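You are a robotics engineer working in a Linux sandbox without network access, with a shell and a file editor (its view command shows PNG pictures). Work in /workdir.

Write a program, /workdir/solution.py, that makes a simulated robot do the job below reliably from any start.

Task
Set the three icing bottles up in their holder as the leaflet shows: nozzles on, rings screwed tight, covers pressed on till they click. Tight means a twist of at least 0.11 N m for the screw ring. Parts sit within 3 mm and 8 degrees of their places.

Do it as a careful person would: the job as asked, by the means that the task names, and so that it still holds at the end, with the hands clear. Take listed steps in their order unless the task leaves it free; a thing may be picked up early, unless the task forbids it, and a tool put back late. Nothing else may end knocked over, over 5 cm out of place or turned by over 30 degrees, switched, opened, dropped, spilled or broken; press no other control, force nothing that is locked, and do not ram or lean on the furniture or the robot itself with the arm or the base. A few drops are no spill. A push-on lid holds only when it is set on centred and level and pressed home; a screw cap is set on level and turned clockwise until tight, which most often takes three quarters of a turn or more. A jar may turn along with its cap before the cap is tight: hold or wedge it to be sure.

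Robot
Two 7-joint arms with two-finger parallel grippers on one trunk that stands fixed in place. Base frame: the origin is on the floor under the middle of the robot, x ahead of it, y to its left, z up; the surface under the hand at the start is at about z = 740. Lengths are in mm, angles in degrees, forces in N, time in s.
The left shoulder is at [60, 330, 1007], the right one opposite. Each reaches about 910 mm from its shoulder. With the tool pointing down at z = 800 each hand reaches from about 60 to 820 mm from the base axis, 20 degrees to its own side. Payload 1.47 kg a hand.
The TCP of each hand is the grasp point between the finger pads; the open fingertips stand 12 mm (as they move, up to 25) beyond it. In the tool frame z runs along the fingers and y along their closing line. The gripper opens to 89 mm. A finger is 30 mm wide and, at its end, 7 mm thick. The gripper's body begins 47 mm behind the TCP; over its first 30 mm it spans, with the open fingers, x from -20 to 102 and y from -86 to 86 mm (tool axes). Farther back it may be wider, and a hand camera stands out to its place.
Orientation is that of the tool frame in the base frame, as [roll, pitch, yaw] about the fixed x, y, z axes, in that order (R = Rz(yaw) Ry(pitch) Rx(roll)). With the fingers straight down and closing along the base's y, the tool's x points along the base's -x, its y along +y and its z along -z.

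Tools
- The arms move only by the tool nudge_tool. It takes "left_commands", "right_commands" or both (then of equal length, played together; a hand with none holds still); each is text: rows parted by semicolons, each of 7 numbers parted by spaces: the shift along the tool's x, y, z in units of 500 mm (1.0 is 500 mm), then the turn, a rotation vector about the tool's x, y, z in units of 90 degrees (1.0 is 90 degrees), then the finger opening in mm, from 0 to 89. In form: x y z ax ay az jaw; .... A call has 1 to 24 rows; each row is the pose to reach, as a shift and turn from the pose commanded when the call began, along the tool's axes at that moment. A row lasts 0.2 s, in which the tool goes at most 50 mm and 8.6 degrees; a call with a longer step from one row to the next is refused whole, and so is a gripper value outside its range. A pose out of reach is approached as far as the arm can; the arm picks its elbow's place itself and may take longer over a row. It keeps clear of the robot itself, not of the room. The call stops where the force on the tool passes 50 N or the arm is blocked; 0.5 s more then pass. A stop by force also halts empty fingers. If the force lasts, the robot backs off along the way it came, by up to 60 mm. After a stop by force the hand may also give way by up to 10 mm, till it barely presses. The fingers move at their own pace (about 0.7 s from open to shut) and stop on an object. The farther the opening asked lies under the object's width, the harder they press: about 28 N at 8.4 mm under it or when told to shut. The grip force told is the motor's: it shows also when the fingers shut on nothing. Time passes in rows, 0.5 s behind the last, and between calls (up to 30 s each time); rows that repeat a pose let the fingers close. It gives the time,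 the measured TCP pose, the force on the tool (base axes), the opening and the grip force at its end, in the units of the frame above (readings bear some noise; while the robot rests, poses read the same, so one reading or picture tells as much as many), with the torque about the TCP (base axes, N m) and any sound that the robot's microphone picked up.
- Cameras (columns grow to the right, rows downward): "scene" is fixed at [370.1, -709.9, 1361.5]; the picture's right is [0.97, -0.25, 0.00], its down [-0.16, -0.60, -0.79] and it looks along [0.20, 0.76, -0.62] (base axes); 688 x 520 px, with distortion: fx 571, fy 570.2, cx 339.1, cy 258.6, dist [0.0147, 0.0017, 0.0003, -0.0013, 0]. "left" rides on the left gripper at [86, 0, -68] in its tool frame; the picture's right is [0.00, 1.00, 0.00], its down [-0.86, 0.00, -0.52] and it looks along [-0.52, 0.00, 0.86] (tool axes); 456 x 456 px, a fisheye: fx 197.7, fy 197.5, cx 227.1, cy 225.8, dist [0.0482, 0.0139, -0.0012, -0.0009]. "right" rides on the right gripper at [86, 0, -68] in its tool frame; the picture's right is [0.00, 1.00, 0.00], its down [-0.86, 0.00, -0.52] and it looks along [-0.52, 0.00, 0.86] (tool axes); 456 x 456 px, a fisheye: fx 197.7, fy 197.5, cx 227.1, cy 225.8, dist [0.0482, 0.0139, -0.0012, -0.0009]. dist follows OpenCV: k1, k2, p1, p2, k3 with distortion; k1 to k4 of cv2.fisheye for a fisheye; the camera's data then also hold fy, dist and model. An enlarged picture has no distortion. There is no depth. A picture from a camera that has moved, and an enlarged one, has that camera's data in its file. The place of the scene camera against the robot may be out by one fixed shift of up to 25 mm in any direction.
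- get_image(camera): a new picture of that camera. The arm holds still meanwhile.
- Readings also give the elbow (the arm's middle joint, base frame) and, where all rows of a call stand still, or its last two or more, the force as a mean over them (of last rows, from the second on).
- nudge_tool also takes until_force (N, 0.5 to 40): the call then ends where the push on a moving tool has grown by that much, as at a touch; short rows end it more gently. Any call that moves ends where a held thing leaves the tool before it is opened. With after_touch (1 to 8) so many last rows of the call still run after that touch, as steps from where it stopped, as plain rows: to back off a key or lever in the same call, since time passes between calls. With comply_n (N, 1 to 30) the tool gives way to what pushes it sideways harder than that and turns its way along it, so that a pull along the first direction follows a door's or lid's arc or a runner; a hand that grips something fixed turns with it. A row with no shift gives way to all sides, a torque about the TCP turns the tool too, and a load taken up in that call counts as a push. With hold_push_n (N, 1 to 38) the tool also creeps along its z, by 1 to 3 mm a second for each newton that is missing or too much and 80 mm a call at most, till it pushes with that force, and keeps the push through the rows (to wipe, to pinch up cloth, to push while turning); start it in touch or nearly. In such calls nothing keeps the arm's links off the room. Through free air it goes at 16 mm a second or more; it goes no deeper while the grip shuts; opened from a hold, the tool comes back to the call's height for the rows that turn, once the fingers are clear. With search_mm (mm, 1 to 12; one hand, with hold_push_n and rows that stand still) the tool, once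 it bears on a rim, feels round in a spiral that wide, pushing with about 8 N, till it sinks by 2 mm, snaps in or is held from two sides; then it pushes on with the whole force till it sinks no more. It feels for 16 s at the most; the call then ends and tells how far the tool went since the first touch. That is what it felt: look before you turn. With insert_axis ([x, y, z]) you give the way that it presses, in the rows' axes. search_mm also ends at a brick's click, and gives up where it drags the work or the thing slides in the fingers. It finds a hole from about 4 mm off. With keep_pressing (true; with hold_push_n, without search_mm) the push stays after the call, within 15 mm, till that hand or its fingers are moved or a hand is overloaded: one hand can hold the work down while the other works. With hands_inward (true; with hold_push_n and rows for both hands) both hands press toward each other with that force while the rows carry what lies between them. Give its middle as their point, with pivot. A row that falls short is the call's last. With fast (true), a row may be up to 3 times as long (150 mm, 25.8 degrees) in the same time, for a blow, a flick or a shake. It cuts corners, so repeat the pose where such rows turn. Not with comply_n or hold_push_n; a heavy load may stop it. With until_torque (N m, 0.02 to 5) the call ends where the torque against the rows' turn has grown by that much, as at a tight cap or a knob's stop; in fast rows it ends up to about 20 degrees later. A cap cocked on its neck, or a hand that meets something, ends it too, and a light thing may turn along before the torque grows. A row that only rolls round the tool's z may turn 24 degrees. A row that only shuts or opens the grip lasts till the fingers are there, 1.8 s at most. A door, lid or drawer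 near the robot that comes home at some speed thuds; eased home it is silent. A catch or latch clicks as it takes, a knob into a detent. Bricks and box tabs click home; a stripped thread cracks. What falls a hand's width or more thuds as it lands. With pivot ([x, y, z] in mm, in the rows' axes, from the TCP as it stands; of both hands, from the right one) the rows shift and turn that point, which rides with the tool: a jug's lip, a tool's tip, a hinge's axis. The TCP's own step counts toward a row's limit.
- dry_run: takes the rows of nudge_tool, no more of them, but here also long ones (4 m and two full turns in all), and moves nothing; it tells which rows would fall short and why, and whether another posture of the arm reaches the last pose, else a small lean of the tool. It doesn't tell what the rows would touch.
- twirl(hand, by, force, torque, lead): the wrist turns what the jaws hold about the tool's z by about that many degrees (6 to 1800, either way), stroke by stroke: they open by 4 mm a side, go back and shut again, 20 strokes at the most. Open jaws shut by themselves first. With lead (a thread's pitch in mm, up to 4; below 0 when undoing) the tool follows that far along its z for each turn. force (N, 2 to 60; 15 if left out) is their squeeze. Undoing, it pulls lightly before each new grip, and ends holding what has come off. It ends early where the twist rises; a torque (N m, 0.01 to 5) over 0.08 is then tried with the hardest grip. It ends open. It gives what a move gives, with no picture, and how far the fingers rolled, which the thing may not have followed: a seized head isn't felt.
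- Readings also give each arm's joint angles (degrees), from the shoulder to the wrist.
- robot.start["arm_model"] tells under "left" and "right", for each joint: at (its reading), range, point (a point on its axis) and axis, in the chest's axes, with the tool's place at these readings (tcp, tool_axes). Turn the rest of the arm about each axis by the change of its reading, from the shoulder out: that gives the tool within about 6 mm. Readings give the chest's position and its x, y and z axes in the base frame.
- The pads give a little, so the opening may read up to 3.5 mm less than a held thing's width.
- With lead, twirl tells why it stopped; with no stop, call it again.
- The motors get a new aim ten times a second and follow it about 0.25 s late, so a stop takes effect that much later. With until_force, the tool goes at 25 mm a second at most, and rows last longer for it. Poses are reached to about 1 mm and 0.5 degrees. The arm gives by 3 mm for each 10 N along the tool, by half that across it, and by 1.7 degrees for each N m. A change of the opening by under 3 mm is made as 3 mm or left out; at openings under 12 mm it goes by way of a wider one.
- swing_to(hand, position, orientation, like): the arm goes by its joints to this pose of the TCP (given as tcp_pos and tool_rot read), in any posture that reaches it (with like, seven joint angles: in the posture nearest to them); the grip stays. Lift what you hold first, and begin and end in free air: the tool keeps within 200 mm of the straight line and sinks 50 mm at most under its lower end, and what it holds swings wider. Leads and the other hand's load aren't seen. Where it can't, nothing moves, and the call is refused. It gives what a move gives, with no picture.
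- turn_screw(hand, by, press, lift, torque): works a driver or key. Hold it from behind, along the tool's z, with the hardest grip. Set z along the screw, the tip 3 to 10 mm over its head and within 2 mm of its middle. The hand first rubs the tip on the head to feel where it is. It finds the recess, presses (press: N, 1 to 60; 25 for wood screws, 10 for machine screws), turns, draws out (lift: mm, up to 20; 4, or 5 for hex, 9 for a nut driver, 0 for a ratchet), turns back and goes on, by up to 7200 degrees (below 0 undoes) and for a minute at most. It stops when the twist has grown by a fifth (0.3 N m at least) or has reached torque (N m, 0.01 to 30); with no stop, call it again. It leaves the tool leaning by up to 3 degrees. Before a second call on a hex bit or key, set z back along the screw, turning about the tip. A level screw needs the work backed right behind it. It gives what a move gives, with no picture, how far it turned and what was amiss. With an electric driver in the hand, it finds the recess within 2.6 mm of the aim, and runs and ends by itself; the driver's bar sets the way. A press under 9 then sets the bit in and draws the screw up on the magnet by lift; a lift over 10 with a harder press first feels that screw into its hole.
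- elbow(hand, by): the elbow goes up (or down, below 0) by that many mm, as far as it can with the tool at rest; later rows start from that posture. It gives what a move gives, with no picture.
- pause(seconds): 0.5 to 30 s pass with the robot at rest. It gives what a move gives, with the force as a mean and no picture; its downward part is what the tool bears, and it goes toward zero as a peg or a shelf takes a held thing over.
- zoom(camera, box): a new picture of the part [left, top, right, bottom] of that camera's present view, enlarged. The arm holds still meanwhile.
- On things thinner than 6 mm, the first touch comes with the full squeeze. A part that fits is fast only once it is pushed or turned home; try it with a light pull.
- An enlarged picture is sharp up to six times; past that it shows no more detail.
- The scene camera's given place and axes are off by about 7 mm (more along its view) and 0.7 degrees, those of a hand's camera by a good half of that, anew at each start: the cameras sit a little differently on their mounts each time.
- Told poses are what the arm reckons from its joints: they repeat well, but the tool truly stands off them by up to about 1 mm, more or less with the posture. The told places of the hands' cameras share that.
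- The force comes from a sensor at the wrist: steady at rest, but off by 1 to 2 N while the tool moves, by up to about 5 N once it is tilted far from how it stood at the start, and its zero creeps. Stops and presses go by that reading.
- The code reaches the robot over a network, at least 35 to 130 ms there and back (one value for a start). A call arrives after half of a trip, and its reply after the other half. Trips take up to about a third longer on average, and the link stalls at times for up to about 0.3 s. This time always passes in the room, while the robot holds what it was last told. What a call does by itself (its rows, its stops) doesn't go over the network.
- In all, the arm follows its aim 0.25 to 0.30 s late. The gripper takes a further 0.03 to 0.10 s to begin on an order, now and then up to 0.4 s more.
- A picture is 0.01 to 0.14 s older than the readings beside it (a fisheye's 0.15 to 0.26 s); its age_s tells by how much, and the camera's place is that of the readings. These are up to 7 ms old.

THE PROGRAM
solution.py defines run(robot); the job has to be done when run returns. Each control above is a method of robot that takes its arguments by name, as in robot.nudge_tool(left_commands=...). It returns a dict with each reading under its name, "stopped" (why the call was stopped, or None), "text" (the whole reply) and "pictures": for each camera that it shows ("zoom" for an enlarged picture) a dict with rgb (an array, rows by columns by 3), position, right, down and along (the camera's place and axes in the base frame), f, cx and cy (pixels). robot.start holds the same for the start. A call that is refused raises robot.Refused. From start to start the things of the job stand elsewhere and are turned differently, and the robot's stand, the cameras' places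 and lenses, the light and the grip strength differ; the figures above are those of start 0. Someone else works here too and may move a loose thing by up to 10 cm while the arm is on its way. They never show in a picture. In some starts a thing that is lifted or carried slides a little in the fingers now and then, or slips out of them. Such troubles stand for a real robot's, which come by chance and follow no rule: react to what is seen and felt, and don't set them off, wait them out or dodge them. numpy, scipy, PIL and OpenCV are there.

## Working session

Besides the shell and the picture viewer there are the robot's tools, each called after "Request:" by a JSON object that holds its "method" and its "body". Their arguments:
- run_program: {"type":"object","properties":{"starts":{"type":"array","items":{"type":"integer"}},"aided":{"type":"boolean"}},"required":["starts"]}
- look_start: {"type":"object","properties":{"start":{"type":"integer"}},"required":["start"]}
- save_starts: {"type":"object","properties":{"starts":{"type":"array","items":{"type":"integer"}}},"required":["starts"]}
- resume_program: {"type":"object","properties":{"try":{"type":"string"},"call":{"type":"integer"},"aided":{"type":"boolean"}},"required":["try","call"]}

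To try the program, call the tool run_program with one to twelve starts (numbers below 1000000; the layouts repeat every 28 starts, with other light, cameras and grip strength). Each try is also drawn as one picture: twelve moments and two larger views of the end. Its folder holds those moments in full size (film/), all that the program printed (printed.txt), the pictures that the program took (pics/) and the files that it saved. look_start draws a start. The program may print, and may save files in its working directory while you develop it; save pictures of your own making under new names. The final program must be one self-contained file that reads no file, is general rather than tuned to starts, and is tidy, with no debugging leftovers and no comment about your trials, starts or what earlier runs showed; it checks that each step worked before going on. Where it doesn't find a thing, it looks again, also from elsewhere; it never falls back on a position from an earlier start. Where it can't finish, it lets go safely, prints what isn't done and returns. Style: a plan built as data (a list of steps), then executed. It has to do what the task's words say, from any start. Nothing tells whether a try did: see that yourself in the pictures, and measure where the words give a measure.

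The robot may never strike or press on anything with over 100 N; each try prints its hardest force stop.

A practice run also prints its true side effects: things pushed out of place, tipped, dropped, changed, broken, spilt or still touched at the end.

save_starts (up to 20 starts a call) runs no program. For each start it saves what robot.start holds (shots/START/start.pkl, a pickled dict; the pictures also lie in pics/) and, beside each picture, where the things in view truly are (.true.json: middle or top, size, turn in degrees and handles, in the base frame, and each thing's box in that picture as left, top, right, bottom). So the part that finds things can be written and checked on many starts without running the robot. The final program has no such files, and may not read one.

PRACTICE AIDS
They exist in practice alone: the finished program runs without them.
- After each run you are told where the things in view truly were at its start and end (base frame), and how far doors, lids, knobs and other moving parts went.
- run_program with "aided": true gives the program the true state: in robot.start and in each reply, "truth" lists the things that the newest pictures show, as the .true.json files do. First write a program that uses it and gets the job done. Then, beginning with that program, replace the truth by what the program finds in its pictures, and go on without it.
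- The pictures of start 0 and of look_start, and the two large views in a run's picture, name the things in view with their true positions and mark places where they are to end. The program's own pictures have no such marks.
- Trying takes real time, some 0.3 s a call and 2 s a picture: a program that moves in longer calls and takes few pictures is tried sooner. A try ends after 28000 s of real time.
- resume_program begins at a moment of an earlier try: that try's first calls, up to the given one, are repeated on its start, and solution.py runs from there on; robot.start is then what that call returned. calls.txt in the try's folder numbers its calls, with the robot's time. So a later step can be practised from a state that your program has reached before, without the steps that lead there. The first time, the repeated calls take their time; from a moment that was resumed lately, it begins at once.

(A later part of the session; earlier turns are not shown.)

```bash
cd /workdir && cat src/d_arm.py src/d_plan.py
```

```text
# ---------------------------------------------------------------- arms

class Arm:
    """Kinematics of one arm, for many postures at once."""

    def __init__(self, hand, start):
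        model = start["arm_model"][hand]
        chest = pose_of(start["chest position"], np.array(start["chest axes"]).T)
        self.side = 1 if hand == "left" else -1
        self.zero, self.range = np.array(model["at"]), np.array(model["range"])
        self.points = place(chest, model["point"])
        self.axes = unit(np.array(model["axis"]) @ chest[:3, :3].T)
        self.tool = chest @ pose_of(model["tcp"], np.array(model["tool_axes"]).T)
        self.shoulder = self.points[0]
        self.span = length(self.points[3] - self.shoulder) + length(self.points[5] - self.points[3])

    def forward(self, joints):
        """Tool poses, joint points and joint axes."""
        chain = np.tile(np.eye(4), (len(joints), 1, 1))
        points, axes = [], []
        for point, axis, angle in zip(self.points, self.axes, (joints - self.zero).T):
            points.append(chain[:, :3, :3] @ point + chain[:, :3, 3])
            axes.append(chain[:, :3, :3] @ axis)
            link = np.tile(np.eye(4), (len(joints), 1, 1))
            link[:, :3, :3] = Rotation.from_rotvec(np.outer(angle, axis), degrees=True).as_matrix()
            link[:, :3, 3] = point - link[:, :3, :3] @ point
            chain = chain @ link
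        return chain @ self.tool, np.stack(points, 1), np.stack(axes, 1)

    def inverse(self, poses, joints=None, rounds=30):
        """Postures with the elbow up for these tool poses, and whether each gets there."""
        poses = np.asarray(poses)
        if joints is None:
            wrist = poses[:, :3, 3] - 247 * poses[:, :3, 2] - self.shoulder
            joints = np.tile([0.0, 0, 0, 110, 0, 70, 0], (len(poses), 1))
            joints[:, 0] = -self.side * heading_of(wrist.T)
            tools = self.forward(joints)[0]
            twist = np.swapaxes(tools[:, :3, :3], 1, 2) @ poses[:, :3, :3]
            joints[:, 6] = -self.side * heading_of([twist[:, 0, 0] + twist[:, 1, 1],
                                                    twist[:, 1, 0] - twist[:, 0, 1]])
        joints = np.array(joints, float)
        for left in range(rounds, -1, -1):
            tools, points, axes = self.forward(joints)
            spin = Rotation.from_matrix(poses[:, :3, :3] @ np.swapaxes(tools[:, :3, :3], 1, 2))
            error = np.hstack([poses[:, :3, 3] - tools[:, :3, 3], 200 * spin.as_rotvec()])
            if not left:
                break
            moves = np.concatenate([np.cross(axes, tools[:, None, :3, 3] - points), 200 * axes], 2)
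            wish = np.zeros_like(joints)
            wish[:, 2] = -0.3 * np.radians(joints[:, 2]) * (left > rounds / 3)
            rest = error - np.einsum("nj,njk->nk", wish, moves)
            gram = np.swapaxes(moves, 1, 2) @ moves + 60 * np.eye(6)
            step = wish + (moves @ np.linalg.solve(gram, rest[..., None]))[..., 0]
            joints += np.degrees(step / np.maximum(1, np.abs(step).max(1) / 0.35)[:, None])
            joints[:, :6] = np.clip(joints[:, :6], self.range[:6, 0] + 4, self.range[:6, 1] - 4)
        joints[:, 6] = (joints[:, 6] + 180) % 360 - 180
        return joints, (length(error) < 1.5) & (np.abs(joints[:, 6]) < self.range[6, 1] - 3)


# ---------------------------------------------------------------- choosing grips and ways

@dataclass(frozen=True)
class Hold:
    """Where a part is gripped: its width there, and the heights on it that the fingertips reach
    when they come from its top (foot) or from its base (head)."""

    width: float
    foot: float
    head: float = 0.0
    play: float = 14.0

    @property
    def opening(self):
        return self.width + self.play

    def grip(self, lean, beyond=None):
        """The tool's pose in the part's frame. beyond is how far the pads reach past its axis."""
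        if beyond is None:
            beyond = np.interp(90 - abs(90 - abs(lean)), (0, 15, 30, 45, 60, 90), (15, 20, 23, 21, 19, 15))
        tool, side = tool_pose((0, 0, 0), 0, lean), (1 if lean >= 0 else -1)
        corners = place(tool, [(x, 0, fingertip(self.width)) for x in (-15, 15)])
        height = self.foot - corners[:, 2].min() if abs(lean) < 115 else self.head - corners[:, 2].max()
        return shifted(tool, (side * (beyond - (side * corners[:, 0]).max()), 0, height))


HOLDS = {"bottle": Hold(44, 44, 50), "ring": Hold(38, 4, 18), "cover": Hold(33.4, 4, 28),
         **{kind: Hold(21.5, 4, 20) for kind in NOZZLE_OF.values()}}
COLLAR = Hold(27.3, 19.8, play=7)
COVER_TOP = Hold(0, 41.7, play=0)
SPINS = np.array([turn(z=angle) for angle in range(0, 360, 15)])
LINK_RADIUS = 55.0


@dataclass
class Stance:
    """A pose of the tool that an arm can take, with its posture and a cost."""

    hand: str
    pose: np.ndarray
    joints: np.ndarray
    cost: float = 0.0


def park_pose(arm):
    return tool_pose((arm.shoulder[0] + 210, arm.shoulder[1] + 210 * arm.side, 1010), 45 * arm.side)


def from_above(poses):
    """Those tool poses that can take a thing off a table or put it there."""
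    return poses[(poses[:, 2, 2] < -0.42) & (np.abs(poses[:, 2, 1]) < 0.3) & (poses[:, 2, 0] > -0.62)]


def flatness(poses):
    """The cost of tool poses that lean so far as to bring the hand close to the table."""
    return 15 * ((poses[:, 2, 2] > -0.64) | (poses[:, 2, 0] < -0.45))


class Planner:
    """Rates poses of the hands among the things on the table."""

    def __init__(self, arms, things):
        self.arms, self.things = arms, things
        self.bounds = np.array([[np.inf, np.inf], [-np.inf, -np.inf]])

    def standing(self, without=None):
        return [thing for thing in self.things if thing.pose is not None and thing is not without]

    def note_bounds(self):
        """Widens the stretch of table that is known to bear nothing but the things of the job."""
        for thing in self.standing():
            points = thing.points[:, :2]
            self.bounds = np.array([np.minimum(self.bounds[0], points.min(0)),
                                    np.maximum(self.bounds[1], points.max(0))])

    def ceiling(self, without=None):
        """The height above which the way is free."""
        return max([TABLE + 102, *(thing.points[:, 2].max() for thing in self.standing(without))]) + 12

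    def surroundings(self, points):
        """How high unknown things may stand under each point: beyond the bounds they are taken to
        rise as steeply as a leaning leaflet."""
        x, y = points[..., 0], points[..., 1]
        sideways = np.maximum(y - self.bounds[1, 1], self.bounds[0, 1] - y)
        return TABLE + (np.maximum(x - self.bounds[1, 0], np.minimum(sideways, x - 330)) - 22) / 0.58

    def gaps(self, hand, points, without):
        """How near each row of points comes to each thing, to the surroundings and to the arms."""
        gaps = [thing.shape.distance(local(thing.pose, points)) for thing in self.standing(without)]
        gaps.append(0.5 * (points[..., 2] - self.surroundings(points)))
        other = self.arms[HANDS[hand == "left"]]
        ends = other.shoulder[:2], park_pose(other)[:2, 3]
        share = np.clip((points[..., :2] - ends[0]) @ unit(ends[1] - ends[0]), 0, length(ends[1] - ends[0]))
        gaps.append(length(points[..., :2] - ends[0] - share[..., None] * unit(ends[1] - ends[0])) - 130)
        gaps.append(length(points[..., :2] - self.arms[hand].shoulder[:2]) - 85)
        return np.array([gap.min(-1) for gap in gaps])

    def links(self, hand, joints):
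        """Middles of balls that cover the wrist and the forearm."""
        tools, points, _ = self.arms[hand].forward(joints)
        wrist = [tools[:, :3, 3] - depth * tools[:, :3, 2] for depth in (185, 247)]
        forearm = [points[:, 5] + share * (points[:, 3] - points[:, 5]) for share in (0, 0.15, 0.3)]
        return np.stack(wrist + forearm, 1)

    def link_gaps(self, hand, joints, without):
        links = self.links(hand, joints)
        return np.vstack([self.gaps(hand, links, without), links[..., 2].min(1) - TABLE]) - LINK_RADIUS

    def arm_clear(self, hand, pose, joints, without):
        """Whether the arm, going on from this posture, gets to the pose and keeps off everything."""
        joints, reached = self.arms[hand].inverse([pose], [joints], 14)
        return reached[0] and self.link_gaps(hand, joints, without).min() > 0

    def lifts(self, hand, poses, joints, hang, without):
        """How far each pose must rise for the arm, and what hangs below the TCP, to be above all."""
        corners = np.vstack(hand_solids(OPEN) + hand_solids(20)).reshape(-1, 3)
        lowest = np.minimum((poses[:, 2, :3] @ corners.T).min(1), -hang) + poses[:, 2, 3]
        lowest = np.minimum(lowest, self.links(hand, joints)[..., 2].min(1) - LINK_RADIUS)
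        return self.ceiling(without) - lowest

    def rate(self, hand, poses, opening, hang=0.0, without=None):
        """The cost of each pose (infinite where it can't be had) and the posture for it."""
        arm, costs, joints = self.arms[hand], np.full(len(poses), np.inf), np.zeros((len(poses), 7))
        cloud, tips = hand_points(opening)
        points = np.einsum("nij,pj->npi", poses[:, :3, :3], cloud) + poses[:, None, :3, 3]
        gaps = np.vstack([self.gaps(hand, points, without), points[:, ~tips, 2].min(1) - TABLE - 8])
        free = np.flatnonzero((gaps.min(0) > 2) & (points[:, tips, 2].min(1) > TABLE + 2.4))
        if not len(free):
            return costs, joints
        poses = poses[free]
        joints[free], reached = arm.inverse(poses)
        link_gaps = self.link_gaps(hand, joints[free], without)
        raised = poses.copy()
        raised[:, 2, 3] += np.maximum(self.lifts(hand, poses, joints[free], hang, without), 0)
        upper, reached_above = arm.inverse(raised, joints[free], 14)
        stretch = np.max([length(arm.forward(q)[1][:, 5] - arm.shoulder) for q in (joints[free], upper)], 0)
        cost = (8 * np.exp(-gaps[:, free] / 7).sum(0) + 8 * np.exp(-np.maximum(link_gaps, 0) / 20).sum(0)
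                + 8 * np.exp((stretch - arm.span) / 18) + (joints[free, 6] / 130) ** 4 + (joints[free, 4] / 110) ** 4
                + (np.minimum(joints[free, 5] - 20, 0) / 45) ** 2 + (np.maximum(joints[free, 5] - 110, 0) / 30) ** 2
                + (np.maximum(joints[free, 3] - 145, 0) / 20) ** 2)
        sound = (reached & reached_above & (link_gaps.min(0) > 5) & (stretch < arm.span - 5)
                 & (np.abs(joints[free, 6]) < 162) & (np.abs(upper - joints[free]).max(1) < 70))
        costs[free[sound]] = cost[sound]
        return costs, joints

    def best(self, hand, poses, opening, hang=0.0, without=None, extra=0.0):
        """The cheapest of the poses; its cost is infinite if none will do."""
        if not len(poses):
            return Stance(hand, None, None, np.inf)
        costs, joints = self.rate(hand, poses, opening, hang, without)
        index = (costs + extra).argmin()
        return Stance(hand, poses[index], joints[index], (costs + extra)[index])

    def putting(self, hand, part, grip, goal):
        """How to put the gripped part at the goal; grip is the tool's pose in the part's frame."""
        poses, bottom = goal @ SPINS @ grip, place(goal, part.shape.hull)[:, 2].min()
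        on_table = bottom < TABLE + 1 or tilt_of(goal) > 10
        poses = from_above(poses) if on_table else poses
        hang = (poses[:, 2, 3] - bottom).max(initial=0)
        return self.best(hand, poses, HOLDS[part.kind].opening, hang, part, on_table * flatness(poses))

    def transfer(self, part, goal):
        """The best way to take the part such that the same grip puts it at the goal."""
        hold, lying = HOLDS[part.kind], part.lying or replace(part, pose=goal).lying
        best = Stance(None, None, None, np.inf)
        for lean in range(-168, 181, 12):
            reaches = (15, 12, 9, 6) if lying else (None,)
            sets = [from_above(part.pose @ SPINS @ hold.grip(lean, beyond)) for beyond in reaches]
            poses = np.vstack(sets)
            if not len(poses) or (goal @ SPINS @ hold.grip(lean))[:, 2, 2].min() > 0.25:
                continue
            shallow = np.repeat([(15 - (beyond or 15)) ** 2 / 20 for beyond in reaches], [len(s) for s in sets])
            awkward = shallow + flatness(poses) + 8 + np.abs(poses[:, 2, :3]) @ (5, 8, -8)
            for hand in HANDS:
                taking = self.best(hand, poses, hold.opening, poses[0, 2, 3] - part.points[:, 2].min(), extra=awkward)
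                if taking.cost < best.cost:
                    taking.cost += self.putting(hand, part, np.linalg.inv(part.pose) @ taking.pose, goal).cost
                    best = min(best, taking, key=lambda stance: stance.cost)
        return best

    def shortfall(self, points, margin, without):
        """How far each row of points must rise to pass over all that is within the margin of it."""
        floor = np.maximum(self.surroundings(points), TABLE)
        for thing in self.standing(without):
            level = points * (1, 1, 0) + thing.middle[2] * UP
            near = thing.shape.distance(local(thing.pose, level)) < margin
            floor[near] = np.maximum(floor[near], thing.points[:, 2].max())
        return (floor - points[..., 2]).max(-1)

    def low_way(self, start, end, part):
        """Poses for carrying a part from over one stance to over another, no higher than what lies
        between them needs; None if the arm can't follow them."""
        arm, ends = self.arms[start.hand], np.array([start.pose[:3, 3], end.pose[:3, 3]])
        count = int(max(length(ends[1] - ends[0]) / 25, np.abs(end.joints - start.joints).max() / 6)) + 3
        joints = np.linspace(start.joints, end.joints, count)
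        poses = arm.forward(joints)[0]
        poses[:, :3, 3], poses[0], poses[-1] = np.linspace(*ends, count), start.pose, end.pose
        cloud = np.vstack([hand_points(HOLDS[part.kind].width)[0], local(start.pose, part.points)])
        points = np.einsum("nij,pj->npi", poses[:, :3, :3], cloud) + poses[:, None, :3, 3]
        links = self.links(start.hand, arm.inverse(poses, joints, 8)[0]) - LINK_RADIUS * UP
        heights = poses[:, 2, 3] + 18 + np.maximum(self.shortfall(points, 22, part),
                                                   self.shortfall(links, LINK_RADIUS + 15, part))
        heights[[0, -1]] = np.maximum(heights[[0, -1]], ends[:, 2])
        heights = np.minimum(np.maximum.accumulate(heights), np.maximum.accumulate(heights[::-1])[::-1])
        poses[:, 2, 3] = (heights - 25 * np.abs(np.subtract.outer(range(count), range(count)))).max(1)
        joints, reached = arm.inverse(poses, joints)
        clear = self.link_gaps(start.hand, joints, part).min() > 0
        return list(poses) if reached.all() and clear and np.abs(np.diff(joints, axis=0)).max() < 20 else None

    def free_spots(self, part, count):
        """Places in easy reach of both arms where there is most room on the table."""
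        grid = table_grid(TABLE + 10)[::3, ::3].reshape(-1, 3)
        grid = grid[(grid[:, :2] > self.bounds[0] + 30).all(1) & (grid[:, :2] < self.bounds[1] - 30).all(1)]
        room = np.min([thing.shape.distance(local(thing.pose, grid)) for thing in self.standing(part)], 0)
        worth = np.minimum(room, part.shape.size + 55) - 0.12 * length(grid[:, :2] - (470, 0))
        worth[room < part.shape.size + 10] = -np.inf
        for _ in range(count):
            if np.isfinite(worth.max()):
                spot = grid[worth.argmax()]
                worth[length(grid - spot) < 90] = -np.inf
                yield spot - 10 * UP

    def stopovers(self, part, spot, rests):
        for rest in rests:
            for heading in range(0, 360, 45) if rest[0] % 180 else [0]:
                yield resting_pose(part.shape, rest, spot, heading)

    def refuges(self, hand, part, grip):
        """Poses in which the gripped part can be put on the table, one for each free place. Those in
        which it stays come first, then those from which it tips over."""
        tipping = [(tilt, 6 - place(turn(y=tilt), part.shape.hull)[:, 2].min()) for tilt in range(15, 180, 25)]
        for rests, spot in product((part.shape.rests, tipping), list(self.free_spots(part, 5))):
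            yield from islice((goal for goal in self.stopovers(part, spot, rests)
                               if np.isfinite(self.putting(hand, part, grip, goal).cost)), 1)

    def route(self, part, goal):
        """How to take the part and where to put it next: the goal, or else a place on the table
        from which the goal is in easy reach. None if there is no such way."""
        direct = self.transfer(part, goal)
        best, origin = (direct.cost, direct, goal), part.pose
        rests = [rest for rest in part.shape.rests if rest[0] <= tilt_of(origin) + 20 and rest[0] < 180]
        for spot in self.free_spots(part, 3):
            if best[0] < 30:
                break
            for stopover in self.stopovers(part, spot, rests):
                first = self.transfer(part, stopover)
                if first.cost + 10 < best[0]:
                    part.pose = stopover
                    total = first.cost + self.transfer(part, goal).cost
                    part.pose = origin
                    best = min(best, (total, first, stopover), key=lambda way: way[0])
        return best[1:] if np.isfinite(best[0]) else None

    def outlets(self, part):
        """The headings in which a part can slide to where it has room, each with its steps till there."""
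        for heading in range(0, 360, 10):
            steps = np.outer(range(0, 301, 20), turn(z=heading)[:3, 0])
            room = np.min([thing.shape.distance(local(thing.pose, part.points + steps[:, None])).min(1)
                           for thing in self.standing(part)], 0)
            ends = (part.middle + steps)[:, :2]
            good = ((np.minimum.accumulate(room) > min(room[0], 4) - 2) & (room > 35) & (length(steps) > 30)
                    & (ends > self.bounds[0] + 30).all(1) & (ends < self.bounds[1] - 30).all(1))
            if good.any():
                yield heading, steps[:good.argmax() + 1]

    def pushing(self, part):
        """How the shut fingers can push a part into the open: the stance behind it, and the shift."""
        hull, ways = part.points, []
        for (heading, steps), side, lean, offset in product(self.outlets(part), (-90, 0, 90), range(-12, 49, 12),
                                                            (-8, 0, 8)):
            lane = pose_of((*part.middle[:2], hull[:, 2].min() + 4)) @ turn(z=heading)
            body, tool = local(lane, hull), tool_pose((0, 0, 0), side, lean)
            tip = place(tool, fingertip(0) * UP)
            fingers = place(tool, hand_points(0)[0])
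            bottom = fingers[:, 2].min()
            front = fingers[fingers[:, 2] < bottom + body[:, 2].max() + 10, 0].max()
            start = lane @ shifted(tool, (body[:, 0].min() - front - 5, offset - tip[1], -bottom))
            ways.append((len(steps) + abs(offset) / 2 + abs(lean) / 12 + 4 * (side == 0), start, steps))
        offers = []
        for hand in HANDS if ways else ():
            costs, joints = self.rate(hand, np.array([start for _, start, _ in ways]), 0)
            offers += [(Stance(hand, start, posture, cost + extra), steps)
                       for cost, posture, (extra, start, steps) in zip(costs, joints, ways) if np.isfinite(cost)]
        for stance, steps in sorted(offers, key=lambda offer: offer[0].cost):
            poses = np.array([shifted(stance.pose, step) for step in steps])
            if np.isfinite(self.rate(stance.hand, poses, 0, without=part)[0]).all():
                return stance, steps[-1] + 5 * unit(steps[-1])
        part.missed_at.append(part.middle)
        raise Trouble(f"no arm can bring the {part} to its place")

    def sweep(self, ring, hold):
        """The widest turn that a hand can give the ring: the stance it begins in, and its angle."""
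        best, headings = (0, None), np.arange(360, -360, -10)
        upright = pose_of(ring.pose[:3, 3])
        for lean, hand in product((0, 15, 25, 35, 45), HANDS):
            poses = np.array([upright @ turn(z=heading) @ hold.grip(lean) for heading in headings[:36]])
            costs, joints = self.rate(hand, poses, hold.opening, without=ring)
            for first in np.flatnonzero(np.isfinite(costs)):
                last = first
                while (last - first < 35 and np.isfinite(costs[(last + 1) % 36])
                       and np.abs(joints[(last + 1) % 36] - joints[last % 36]).max() < 25):
                    last += 1
                    arc = np.arange(first, last + 1) % 36
                    worth = min(last - first, 32 if lean == 0 else 10) / (costs[arc].max() + 10)
                    if worth > best[0] and last - first >= 3:
                        best = (worth, Stance(hand, poses[first], joints[first], costs[first]), 10 * (last - first))
        if not best[0]:
            raise Trouble(f"no arm can turn the {ring}")
        return best[1:]
```

```bash
cd /workdir && cat src/e_rig.py
```

```text
# ---------------------------------------------------------------- the robot

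MOST_ROWS = 24
GIVE = 0.62  # mm that the aim of a pressing arm goes on for each newton


class Rig:
    """The robot's controls, in terms of poses."""

    def __init__(self, robot):
        self.robot = robot
        self.state = dict(robot.start)
        self.reply = robot.start
        self.arms = {hand: Arm(hand, robot.start) for hand in HANDS}
        self.lenses = {hand: robot.start["pictures"][hand] for hand in HANDS}
        self.mounts = {hand: np.linalg.inv(self.pose(hand)) @ camera_pose(self.lenses[hand])
                       for hand in HANDS}
        self.corrections = {hand: np.eye(4) for hand in HANDS}
        self.jaws = {hand: OPEN for hand in HANDS}
        self.unloaded = np.zeros(3)
        self.heard = ""

    def call(self, control, **arguments):
        try:
            self.reply = getattr(self.robot, control)(**arguments)
        except self.robot.Refused as refusal:
            raise Trouble(f"{control} was refused: {refusal}") from None
        self.state.update(self.reply)
        self.heard += str(self.reply.get("heard", ""))
        return self.reply

    def read(self, hand, name):
        return np.array(self.state[f"{hand}_{name}"], float)

    def pose(self, hand):
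        axes = Rotation.from_euler("xyz", self.read(hand, "tool_rot"), degrees=True).as_matrix()
        return pose_of(self.read(hand, "tcp_pos"), axes)

    def play(self, hand, poses, **options):
        """One call through these poses; gives the reason for a stop, if there was one."""
        back = np.linalg.inv(self.pose(hand))
        rows = []
        for pose in poses:
            step = back @ pose
            spin = Rotation.from_matrix(step[:3, :3]).as_rotvec(degrees=True)
            rows.append(" ".join(f"{v:.5f}" for v in (*step[:3, 3] / 500, *spin / 90, self.jaws[hand])))
        return self.call("nudge_tool", **{f"{hand}_commands": ";".join(rows)}, **options)["stopped"]

    def move(self, hand, *goals, stride=45.0, **options):
        """Straight moves from goal to goal; gives the reason for a stop, if there was one."""
        poses = [self.pose(hand)]
        for goal in goals:
            start = poses[-1]
            shift, spin = goal[:3, 3] - start[:3, 3], rotvec_between(start, goal)
            count = int(max(length(shift) / stride, length(spin) / 7.5)) + 1
            poses += [shifted(turned(start, spin * share, start[:3, 3]), shift * share)
                      for share in np.arange(1, count + 1) / count]
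        for first in range(1, len(poses), MOST_ROWS):
            stopped = self.play(hand, poses[first:first + MOST_ROWS], **options)
            if stopped:
                return stopped
        return None

    def spin(self, hand, angle, centre, **options):
        """Turns the tool clockwise, as seen from above, about the vertical through a point."""
        start = self.pose(hand)
        if tilt_of(start) > 175:
            angles = np.linspace(0, angle, int(abs(angle) / 23) + 2)[1:]
            return self.play(hand, [start @ turn(z=a) for a in angles], **options)
        angles = np.linspace(0, angle, int(abs(angle) / 7) + 2)[1:]
        return self.move(hand, *(turned(start, -a * UP, centre) for a in angles), **options)

    def tare(self, hand):
        """Forces and sounds count from here on."""
        self.heard, self.unloaded = "", self.read(hand, "ft_force")

    def force(self, hand):
        return self.read(hand, "ft_force") - self.unloaded

    def twist(self, hand, centre):
        """The torque against a clockwise turn about the vertical through a point, in N m. Its zero
        depends on how the tool stands."""
        lever = (self.pose(hand)[:3, 3] - centre) / 1000
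        return (self.read(hand, "wrist_torque") + np.cross(lever, self.read(hand, "ft_force")))[2]

    @property
    def clicked(self):
        return "snap" in self.heard or "click" in self.heard

    def bear(self, hand, push, till_click=False):
        """Presses straight down with this force. The arm gives sideways too, which is made up for."""
        start = self.pose(hand)
        for _ in range(8):
            force, sunk = self.force(hand), start[2, 3] - self.pose(hand)[2, 3]
            if abs(push - force[2]) < 2.5 or sunk > 7 or (not push and force[2] < 0) or (till_click and self.clicked):
                break
            deeper = np.clip(GIVE * (push - force[2]), -20, 10)
            self.play(hand, [shifted(start, (*0.12 * force[:2], -sunk - deeper))])

    def grip(self, hand, opening):
        """Opens or shuts the fingers; gives their width."""
        self.jaws[hand] = float(np.clip(opening, 0, OPEN))
        self.play(hand, [self.pose(hand)])
        return float(self.read(hand, "grip_width"))

    def swing(self, hand, goal, joints=None, halvings=2):
        """Goes through free air to a pose, with the elbow up. Where the robot finds no way, it goes in
        shorter legs, and at last straight."""
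        arm = self.arms[hand]
        joints = arm.inverse([goal])[0][0] if joints is None else joints
        angles = Rotation.from_matrix(goal[:3, :3]).as_euler("xyz", degrees=True)
        with suppress(Trouble):
            self.call("swing_to", hand=hand, position=goal[:3, 3].tolist(), orientation=angles.tolist(),
                      like=joints.tolist())
            return
        if halvings:
            midway = (self.read(hand, "joint angles") + joints)[None] / 2
            via = pose_of((self.pose(hand) + goal)[:3, 3] / 2, arm.forward(midway)[0][0, :3, :3])
            self.swing(hand, via, arm.inverse([via], midway)[0][0], halvings - 1)
            self.swing(hand, goal, joints, halvings - 1)
        elif stopped := self.move(hand, goal):
            raise Trouble(f"the arm was stopped: {stopped}")

    def look(self, hand, point, radius):
        """An enlarged picture of what lies within the radius around a point."""
        lens, camera = self.lenses[hand], self.pose(hand) @ self.mounts[hand]
        ray = local(camera, point)
        middle = np.arctan2(length(ray[:2]), ray[2])
        middle *= 1 + sum(k * middle ** (2 * i + 2) for i, k in enumerate(lens["dist"]))
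        centre = lens["f"] * middle * unit(ray[:2]) + (lens["cx"], lens["cy"])
        size = len(lens["rgb"])
        half = np.clip(lens["f"] * np.arctan(radius / length(ray)), size / 12, size / 4)
        centre = np.clip(centre, half, size - half)
        box = [int(v) for v in (*centre - half, *centre + half)]
        picture = self.call("zoom", camera=hand, box=box)["pictures"]["zoom"]
        return View(picture, self.corrections[hand], point, self.pose(hand), self.read(hand, "grip_width"))
```

```bash
cd /workdir && sed -n 1,270p src/f_job.py
```

```text
# ---------------------------------------------------------------- the job

TINTS = {"round": "silver", "star": "gold", "grass": "black"}
# Heights over a bottle's base: where a part comes to rest, and where it hovers, clear of what it goes
# onto. Then how far fastening draws it down.
SEATS = {"bottle": 0.0, "ring": 85.0, "cover": 98.0, **dict.fromkeys(TINTS, 92.0)}
HOVERS = {"bottle": 35.0, "ring": 137.0, "cover": 137.0, **dict.fromkeys(TINTS, 111.0)}
TRAVEL = {"ring": 7.5, "cover": 1.0}
# For the survey: the x, heading and lean of the hand, and the x that it looks at.
STATIONS = [(420, -160, 0, 440), (670, -160, 0, 700), (660, 0, 10, 730), (470, 0, 0, 440)]
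# For screwing: the hold, the push that keeps the bottle from turning, the longest stroke, the whole
# turn allowed, and the torque that ends the stage. Tight is 0.11 N m.
SCREWING = [(HOLDS["ring"], 15, 320, 2200, 0.06), (COLLAR, 30, 40, 400, 0.15)]
MOST_TORQUE = 0.25
PITCH = 2.0
HEADROOM = 55.0
RECOGNISED = 0.27


class Job:
    """What is known of the things, and the actions on them. One hand works while the other waits."""

    def __init__(self, robot):
        self.rig = Rig(robot)
        self.holder = Part("holder", "wooden", None)
        self.stacks = {colour: [Part(kind, colour, TINTS.get(kind, colour))
                                for kind in ("bottle", NOZZLE_OF[colour], "ring", "cover")] for colour in COLOURS}
        self.parts = {(part.kind, part.colour): part for stack in self.stacks.values() for part in stack}
        self.planner = Planner(self.rig.arms, [self.holder, *self.parts.values()])
        self.hand = self.held = self.grip = None
        self.surveys, self.surveyed, self.inspected = 0, False, False

    @property
    def tool(self):
        return self.rig.pose(self.hand)

    @property
    def joints(self):
        return self.rig.read(self.hand, "joint angles")

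    def seat(self, part):
        if part.kind == "bottle":
            return pose_of(place(self.holder.pose, Holder.holes[part.colour]))
        return pose_of(self.stacks[part.colour][0].pose[:3, 3] + (SEATS[part.kind] - part.sunk) * UP)

    def stack_with(self, part):
        """The part and, if it is mounted, all else on its bottle."""
        return [other for other in self.stacks[part.colour] if other.mounted] if part.mounted else [part]

    def shift_to(self, thing, pose):
        """Notes that a thing is seen at this pose, and its stack with it. Heights stay as they are known."""
        thing.pose = shifted(pose, (thing.pose[2, 3] - pose[2, 3]) * UP)
        for other in self.stack_with(thing):
            other.pose = shifted(other.pose, (pose[:3, 3] - other.pose[:3, 3]) * (1, 1, 0))

    # ---- moving about

    def go(self, *goals, **options):
        stopped = self.rig.move(self.hand, *goals, **options)
        self.check_hold()
        if stopped and "until_force" not in options:
            raise Trouble(f"the arm was stopped: {stopped}")

    def check_hold(self):
        """Keeps track of the part in the hand, and notices when it is gone."""
        part = self.held
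        if part:
            part.pose = self.tool @ np.linalg.inv(self.grip)
            if abs(self.rig.read(self.hand, "grip_width") / HOLDS[part.kind].width - 1) > 0.22:
                self.held = None
                part.lose()
                raise Trouble(f"the {part} is not in the fingers as it should be")

    def overhead(self, pose, joints, headroom):
        """A stance over the pose, or a little nearer, with the arm and its load above all things."""
        arm, hang = self.rig.arms[self.hand], 0.0
        if self.held:
            hang = pose[2, 3] - place(pose @ np.linalg.inv(self.grip), self.held.shape.hull)[:, 2].min()
        lift = self.planner.lifts(self.hand, pose[None], joints[None], hang, self.held)[0] + headroom
        inward = unit((arm.shoulder - pose[:3, 3]) * (1, 1, 0))
        poses = [shifted(pose, max(lift, 0) * UP + pull * inward) for pull in range(0, 101, 25)]
        postures, reached = arm.inverse(poses, np.tile(joints, (len(poses), 1)))
        return Stance(self.hand, poses[reached.argmax()], postures[reached.argmax()])

    def rise(self):
        way = [self.overhead(self.tool, self.joints, headroom).pose for headroom in (0, HEADROOM)]
        if way[1][2, 3] > self.tool[2, 3] + 3:
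            self.go(*way)

    def park(self):
        self.rise()
        goal = park_pose(self.rig.arms[self.hand])
        if length(goal[:3, 3] - self.tool[:3, 3]) > 10:
            self.rig.swing(self.hand, goal)

    def engage(self, hand):
        if hand != self.hand:
            self.hand = HANDS[hand == "left"]
            self.park()
            self.hand = hand

    def travel(self, stance):
        """Brings the hand high over the stance; gives the pose from which it goes straight down."""
        self.engage(stance.hand)
        self.rise()
        via = self.overhead(stance.pose, stance.joints, HEADROOM)
        self.rig.swing(self.hand, via.pose, via.joints)
        self.check_hold()
        if length(self.tool[:3, 3] - via.pose[:3, 3]) > 8:
            raise Trouble("the arm did not arrive")
        return self.overhead(stance.pose, stance.joints, 0).pose

    def carry(self, goal, height):
        """Carries the held part to this height over the goal."""
        stance = self.planner.putting(self.hand, self.held, self.grip, goal)
        if not np.isfinite(stance.cost):
            raise Trouble(f"the {self.held} can't be put down from this grip")
        hover = replace(stance, pose=shifted(stance.pose, height * UP))
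        way = self.planner.low_way(Stance(self.hand, self.tool, self.joints), hover, self.held)
        if way:
            self.go(way[0])
            self.go(*way[1:])
        if way and self.planner.arm_clear(self.hand, stance.pose, self.joints, self.held):
            self.go(hover.pose)
        else:
            self.go(self.travel(stance), hover.pose)

    # ---- looking

    def look(self, thing, margin=20):
        return self.rig.look(self.hand, thing.middle, thing.shape.size + margin)

    def survey(self):
        """Looks over the whole table with both hands, from other places each time."""
        jitter = place(turn(z=137 * self.surveys), (30 * min(self.surveys, 1), 0, 0))
        self.surveys += 1
        views = []
        for hand in HANDS if self.hand != "right" else HANDS[::-1]:
            self.engage(hand)
            self.rise()
            side = self.rig.arms[hand].side
            for x, heading, lean, aim in STATIONS:
                self.rig.swing(hand, tool_pose(jitter + (x, 10 + 200 * side, 1030), heading * side, lean))
                views += [self.rig.look(hand, np.array([aim, 10 + y * side, TABLE + 10]), 175) for y in (80, 320)]
        self.understand(views)

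    def understand(self, views):
        """Finds out from the pictures of a survey where everything is."""
        self.locate_holder(views)
        for stack in self.stacks.values():
            for part in stack[::-1]:
                if part.mounted and self.sits(part, views):
                    break
                if part.mounted:
                    part.lose()
        lost = self.locate_loose(views)
        self.calibrate(views, (3, 2, 1, 0.5))
        for stack in self.stacks.values():
            part = next((part for part in stack if not part.mounted), None)
            if part in lost and part.lost_at is not None and not self.lies(part, views):
                self.sits(part, views)
        self.planner.note_bounds()
        self.surveyed = True

    def calibrate(self, views, reaches):
        """Fits the known things, and how the cameras sit on their mounts, to all pictures at once."""
        marks = [thing for thing in self.planner.standing() if thing is self.stack_with(thing)[-1]]
        covered = [thing for thing in self.planner.standing() if thing not in marks]
        fit(marks, ON_TABLE, views, reaches, covered, camera_play=3)
        for mark in marks:
            self.shift_to(mark, mark.pose)

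    def locate_holder(self, views):
        """Finds the holder and what else is easy to see, with cameras that may be well off."""
        holder, mounted = self.holder, [part for part in self.parts.values() if part.mounted]
        holder.pose = find_holder(holder, views, mounted)
        for part in mounted:
            part.pose = self.seat(part)
        if self.planner.standing() == [holder]:
            find_all([part for part in self.parts.values() if part.kind in ("bottle", "ring")], views, [holder],
                     0.15, slack=SLACK)
        self.calibrate(views, (14, 10, 5, 2, 1, 0.5))
        if likeness(holder, views, mounted) < RECOGNISED:
            for correction in self.rig.corrections.values():
                correction[:] = np.eye(4)
            raise Trouble("the holder was not found")

    def lies(self, part, views):
        """Whether the pictures leave no doubt that the part lies where it is thought to."""
        return part.pose is not None and likeness(part, views, self.planner.standing(part)) > 0.33

    def locate_loose(self, views):
        """Keeps the parts that lie where they did, and searches the table for the others, which it gives."""
        lost = [part for part in self.parts.values() if not part.mounted and not self.lies(part, views)]
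        for part in lost:
            part.lose()
        if self.surveys == 1:
            find_all(lost, views, self.planner.standing(), 0.3)
        find_all([part for part in lost if part.pose is None], views, self.planner.standing(), 0.22, upset=True)
        return lost

    def sits(self, part, views):
        """Whether the pictures show the part in its seat; if so, it counts as mounted there."""
        others, seat = self.planner.standing(part), self.seat(part)
        heights = np.arange(-TRAVEL["ring"], 1) + part.sunk if part.sunk and not part.fastened else [0]
        score, pose = refit(replace(part, pose=seat), [shifted(seat, z * UP) for z in heights], shift_table(5, 1),
                            freedom((1, 1, 0), (0, 0, 0)), views, others)
        if not part.mounted:
            score = 0.75 * likeness(replace(part, pose=pose), views, others)
        if score > RECOGNISED:
            part.sunk += seat[2, 3] - pose[2, 3]
            part.pose, part.mounted = pose, True
            self.shift_to(part, pose)
        return score > RECOGNISED

    def refind(self, thing, view, allowed=7, least=RECOGNISED):
        """Corrects the place of a thing, which should be about where it was. Gives how much higher
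        than it is known to be it seems in this view."""
        stack, ray = self.stack_with(thing), unit(thing.middle - view.eye)
        from_side, across = thing.mounted and ray[2] > -0.5, unit(np.cross(ray, UP))
        poses, play = swivels(thing, range(-16, 17, 8)), ON_TABLE
        if from_side or thing.fastened:
            poses, play = [shifted(thing.pose, depth * ray) for depth in np.arange(-4.5, 5, 1.5)], IN_SPACE
        score, pose = refit(replace(thing, shape=Pile(stack, thing)) if thing.mounted else thing, poses,
                            shift_table(allowed + 7, 1, across, UP if from_side else np.cross(UP, across)), play,
                            [view], [other for other in self.planner.standing() if other not in stack])
        shift = place(pose, thing.shape.middle) - thing.middle
        if score < least or length(shift) > allowed:
            thing.missed_at.append(thing.middle)
            raise Trouble(f"the {thing} is not where it was")
        self.shift_to(thing, pose)
        return shift[2]

    def refit_held(self, view):
        """Finds how the part sits in the fingers, where it may have slid or turned; gives whether it did."""
        part, axes = self.held, self.tool[:3, :3]
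        pinched = place(part.pose, place(self.grip, 10 * UP) * UP)
        poses = [turned(part.pose, angle * axes[:, 1], pinched) for angle in range(-120, 121, 5)]
        score, pose = refit(part, poses, shift_table(16, 1, axes[:, 0], axes[:, 2]),
                            freedom((2, 0.5, 2), (1, 2, 1), axes), [view])
        if score > 0.2:
            part.pose, self.grip = pose, np.linalg.inv(pose) @ self.tool
        return score > 0.2

    def glance(self, thing):
        """From high above, makes sure that a thing and its neighbours are still where they were."""
        view = self.rig.look(self.hand, thing.middle, 150)
        for other in self.planner.standing():
            if other.tint and not other.mounted and not other.misses_near(other.middle) and self.in_sight(other, view):
                self.refind(other, view, least=0.2)

    def in_sight(self, thing, view):
        """Whether most of the thing is in the view and not hidden."""
        seen = view.sample(view.clear, thing.points) > 0.5
        for other in self.planner.standing(thing):
            seen &= ~hidden(other.shape, other.pose, thing.points, view.eye) | (thing.mounted and not other.tint)
        return seen.mean() > 0.7

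    # ---- handling

    def reach(self, part, stance, opening):
        """Brings the fingers down to the part, following it as the pictures show it. Gives how much too
        high they have stopped."""
        offset = np.linalg.inv(part.pose) @ stance.pose
        clear = self.travel(stance)
        if not part.mounted:
            self.glance(part)
        tips = place(stance.pose, [(x, 0, fingertip(opening)) for x in (-15, 15)])
```

```bash
cd /workdir && sed -n 270,540p src/f_job.py
```

```text
        tips = place(stance.pose, [(x, 0, fingertip(opening)) for x in (-15, 15)])
        height = max(other.points[:, 2].max() for other in self.stack_with(part)) + 12 - tips[:, 2].min()
        self.rig.jaws[self.hand] = opening
        self.go(clear, shifted(part.pose @ offset, height * UP))
        self.refind(part, self.look(part))
        goal = part.pose @ offset
        self.go(shifted(goal, height * UP))
        self.rig.tare(self.hand)
        self.go(goal, stride=4.8, until_force=6)
        return self.tool[2, 3] - goal[2, 3]

    def take(self, part, stance):
        """Grips the part. Midway between the pads and still on the table, it shows up what is left of
        the camera's error."""
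        if self.reach(part, stance, HOLDS[part.kind].opening) > 3:
            part.missed_at.append(part.middle)
            raise Trouble(f"the fingers met something over the {part}")
        self.rig.grip(self.hand, 0)
        across = self.tool[:3, 1]
        self.held, self.inspected, part.fastened, part.sunk = part, False, False, 0.0
        self.grip = np.linalg.inv(shifted(part.pose, -local(self.tool, part.middle)[1] * across)) @ self.tool
        self.check_hold()
        axes = np.column_stack([np.cross(across, UP), across, UP])
        fit([part], freedom((3, 0.1, 0.2), (0.3, 0.3, 3), axes), [self.look(part)], (3, 2, 1, 0.5, 0.3), camera_play=1)
        self.grip = np.linalg.inv(part.pose) @ self.tool

    def shove(self, part):
        """Pushes a part that can't be gripped where it lies to where it has room."""
        stance, shift = self.planner.pushing(part)
        if self.reach(part, stance, 0) > 3:
            part.missed_at.append(part.middle)
            raise Trouble(f"the fingers met something beside the {part}")
        start = self.tool
        self.go(shifted(start, shift), stride=4.8, until_force=8)
        part.pose = shifted(part.pose, (self.tool - start)[:3, 3])
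        self.go(shifted(self.tool, -5 * unit(shift)))
        self.rise()
        part.lose()
        self.surveyed = False

    def lower(self, goal, height):
        """Lines the held part up over the goal and lowers it till it touches; gives how high it is then."""
        if angle_between(self.held.pose[:3, 2], goal[:3, 2]) > 12:
            self.carry(goal, height)
        now, wanted, origin = self.held.pose[:3, 2], goal[:3, 2], self.held.pose[:3, 3]
        rotvec = unit(np.cross(now, wanted)) * angle_between(now, wanted)
        tool = shifted(turned(self.tool, rotvec, origin), goal[:3, 3] - origin)
        self.go(shifted(tool, height * UP))
        self.rig.tare(self.hand)
        self.go(shifted(tool, -4 * UP), stride=2.4, until_force=4)
        return self.held.pose[2, 3] - goal[2, 3]

    def release(self):
        self.rig.bear(self.hand, 0)
        opening, self.held = HOLDS[self.held.kind].opening, None
        self.rig.grip(self.hand, opening)
        self.rise()

    def lay_down(self, goal):
        part = self.held
        self.carry(goal, 20)
        self.refit_held(self.look(part))
        self.lower(goal, 20)
        self.release()
        part.pose = goal
        view = self.look(part, 60)
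        if self.in_sight(part, view):
            self.refind(part, view, 14)

    def insert(self):
        """Puts the held part into its seat, and makes sure that it is there."""
        part = self.held
        bottle, _, ring, _ = self.stacks[part.colour]
        base = {"bottle": self.holder, "cover": ring}.get(part.kind, bottle)
        height = HOVERS[part.kind] - SEATS[part.kind]
        self.carry(self.seat(part), height)
        for _ in range(3):
            view = self.rig.look(self.hand, part.pose[:3, 3] - 5 * UP, 70)
            if not self.refit_held(view):
                raise Trouble(f"the {part} can't be made out in the fingers")
            higher = self.refind(base, view, 14)
            goal = shifted(self.seat(part), higher * UP)
            if self.settle(goal, self.lower(goal, height)):
                break
            self.rig.bear(self.hand, 0)
            self.go(shifted(self.tool, (goal[2, 3] + height - part.pose[2, 3]) * UP))
        else:
            raise Trouble(f"the {part} does not go into its seat")
        part.mounted = True
        self.release()
        self.shift_to(part, part.pose)
        part.pose = self.seat(part)
        view = self.look(part, 40)
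        if self.in_sight(part, view) and not self.sits(part, [view]):
            raise Trouble(f"the {part} is not seen in its seat")

    def settle(self, goal, gap):
        """Works the held part, which has touched this high over the goal, into it; gives whether it is in.
        A cover that had to feel for its way counts only once it has clicked."""
        part, missed = self.held, gap > 2
        if missed:
            down = -self.tool[2, :3]
            self.rig.play(self.hand, [self.tool] * 2, hold_push_n=8, search_mm=4, insert_axis=down.tolist())
            self.check_hold()
        if abs(part.pose[2, 3] - goal[2, 3]) > 3 and not self.rig.clicked:
            return False
        if part.kind == "cover":
            self.surveyed = self.click_home(part, 22)
            return part.fastened or not missed
        return True

    def click_home(self, cover, push):
        """Presses down with up to this force; a click since the hand came down means that the cover is fast."""
        self.rig.bear(self.hand, push, till_click=True)
        if self.rig.clicked:
            cover.fastened, cover.sunk = True, TRAVEL["cover"]
        return cover.fastened

    def stroke(self, ring, hold, push, angle):
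        """Grips the ring, turns it under a push and lets go; gives the torque at the end."""
        if abs(self.rig.grip(self.hand, 0) - hold.width) > 3:
            raise Trouble(f"the {ring} is not in the fingers as it should be")
        self.rig.bear(self.hand, push)
        stopped = self.rig.spin(self.hand, angle, ring.middle, until_torque=MOST_TORQUE)
        loaded = self.rig.twist(self.hand, ring.middle)
        self.rig.bear(self.hand, 0)
        self.rig.grip(self.hand, hold.opening)
        if stopped and "torque" not in stopped:
            raise Trouble(f"the arm was stopped: {stopped}")
        return MOST_TORQUE if stopped else loaded - self.rig.twist(self.hand, ring.middle)

    # ---- the actions of the plan

    def mount(self, part):
        """Brings a part to its seat, or first to a place from which it can be brought there."""
        if part.pose is None:
            raise Trouble(f"the {part} was not found")
        seat = self.seat(part)
        route = part.misses_near(part.middle) != 2 and self.planner.route(part, seat)
        if not route:
            return self.shove(part)
        stance, goal = route
        self.take(part, stance)
        return self.insert() if goal is seat else self.lay_down(goal)

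    def screw(self, ring):
        """Turns the ring down by its body, then tightens it by its collar."""
        for hold, push, longest, allowed, wanted in SCREWING:
            stance, angle = self.planner.sweep(ring, hold)
            angle = min(angle, longest)
            if self.reach(ring, stance, hold.opening) > 2.5:
                raise Trouble(f"the {ring} stands too high")
            start = self.tool
            for _ in range(int(allowed / angle) + 1):
                if self.stroke(ring, hold, push, angle) > wanted:
                    break
                sinking = min(PITCH * angle / 360, TRAVEL["ring"] - ring.sunk)
                ring.sunk += sinking
                ring.pose, start = self.seat(ring), shifted(start, -sinking * UP)
                self.rig.spin(self.hand, -angle, ring.middle)
                self.go(start)
            else:
                raise Trouble(f"the {ring} does not get tight")
            ring.sunk = TRAVEL["ring"]
            ring.pose = self.seat(ring)
            self.rise()
        ring.fastened = True

    def press(self, cover):
        """Presses a cover home with the tips of the shut fingers."""
        self.reach(cover, self.planner.sweep(cover, COVER_TOP)[0], 0)
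        self.click_home(cover, 36)
        self.rig.bear(self.hand, 0)
        self.rise()
        if not cover.fastened:
            raise Trouble(f"the {cover} does not click")

    def inspect(self, _):
        self.survey()
        self.inspected = True

    def let_go(self):
        """Frees the hand: what it holds goes back onto the table."""
        part = self.held
        if part:
            self.rig.bear(self.hand, 0)
            for goal in islice(self.planner.refuges(self.hand, part, self.grip), 4):
                with suppress(Trouble):
                    self.lay_down(goal)
                if not self.held:
                    return
            raise Trouble(f"the {part} can't be put down")
        if self.hand and self.rig.jaws[self.hand] == 0:
            self.rig.grip(self.hand, self.rig.read(self.hand, "grip_width") + 14)

    def take_stock(self):
        self.let_go()
        self.survey()

    def withdraw(self):
        self.let_go()
        self.park()


# ---------------------------------------------------------------- the plan

@dataclass(frozen=True)
class Step:
    """An action of the job on a part, and the state that it brings about."""

    action: str
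    result: str
    kind: str = None
    colour: str = None

    def __str__(self):
        return " ".join(filter(None, (self.action, self.colour, self.kind)))


PLAN = [
    *(Step("mount", "mounted", "bottle", colour) for colour in COLOURS),
    *(Step("mount", "mounted", NOZZLE_OF[colour], colour) for colour in COLOURS),
    *(Step(action, result, "ring", colour) for colour in COLOURS
      for action, result in (("mount", "mounted"), ("screw", "fastened"))),
    *(Step(action, result, "cover", colour) for colour in COLOURS
      for action, result in (("mount", "mounted"), ("press", "fastened"))),
    Step("inspect", "inspected"),
]
ATTEMPTS = 8


def run(robot):
    job, attempts = Job(robot), Counter()

    def subject(step):
        return job.parts.get((step.kind, step.colour), job)

    def undone():
        return [step for step in PLAN if not getattr(subject(step), step.result)]

    def next_step():
        given_up = {step.colour for step in undone() if attempts[step] >= ATTEMPTS}
        return next((step for step in undone() if step.colour not in given_up), None)

    def attempt(label, action, *arguments):
        try:
            action(*arguments)
            return True
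        except Trouble as trouble:
            print(f"{label}: {trouble}")
            job.surveyed = False
            return False

    while step := next_step():
        if job.surveyed:
            attempts[step] += 1
            attempt(step, getattr(job, step.action), subject(step))
        elif not any(attempt("taking stock", job.take_stock) for _ in range(3)):
            break
    attempt("withdrawing", job.withdraw)
    print("Not done: " + ", ".join(map(str, undone())) if undone() else "All done.")
```

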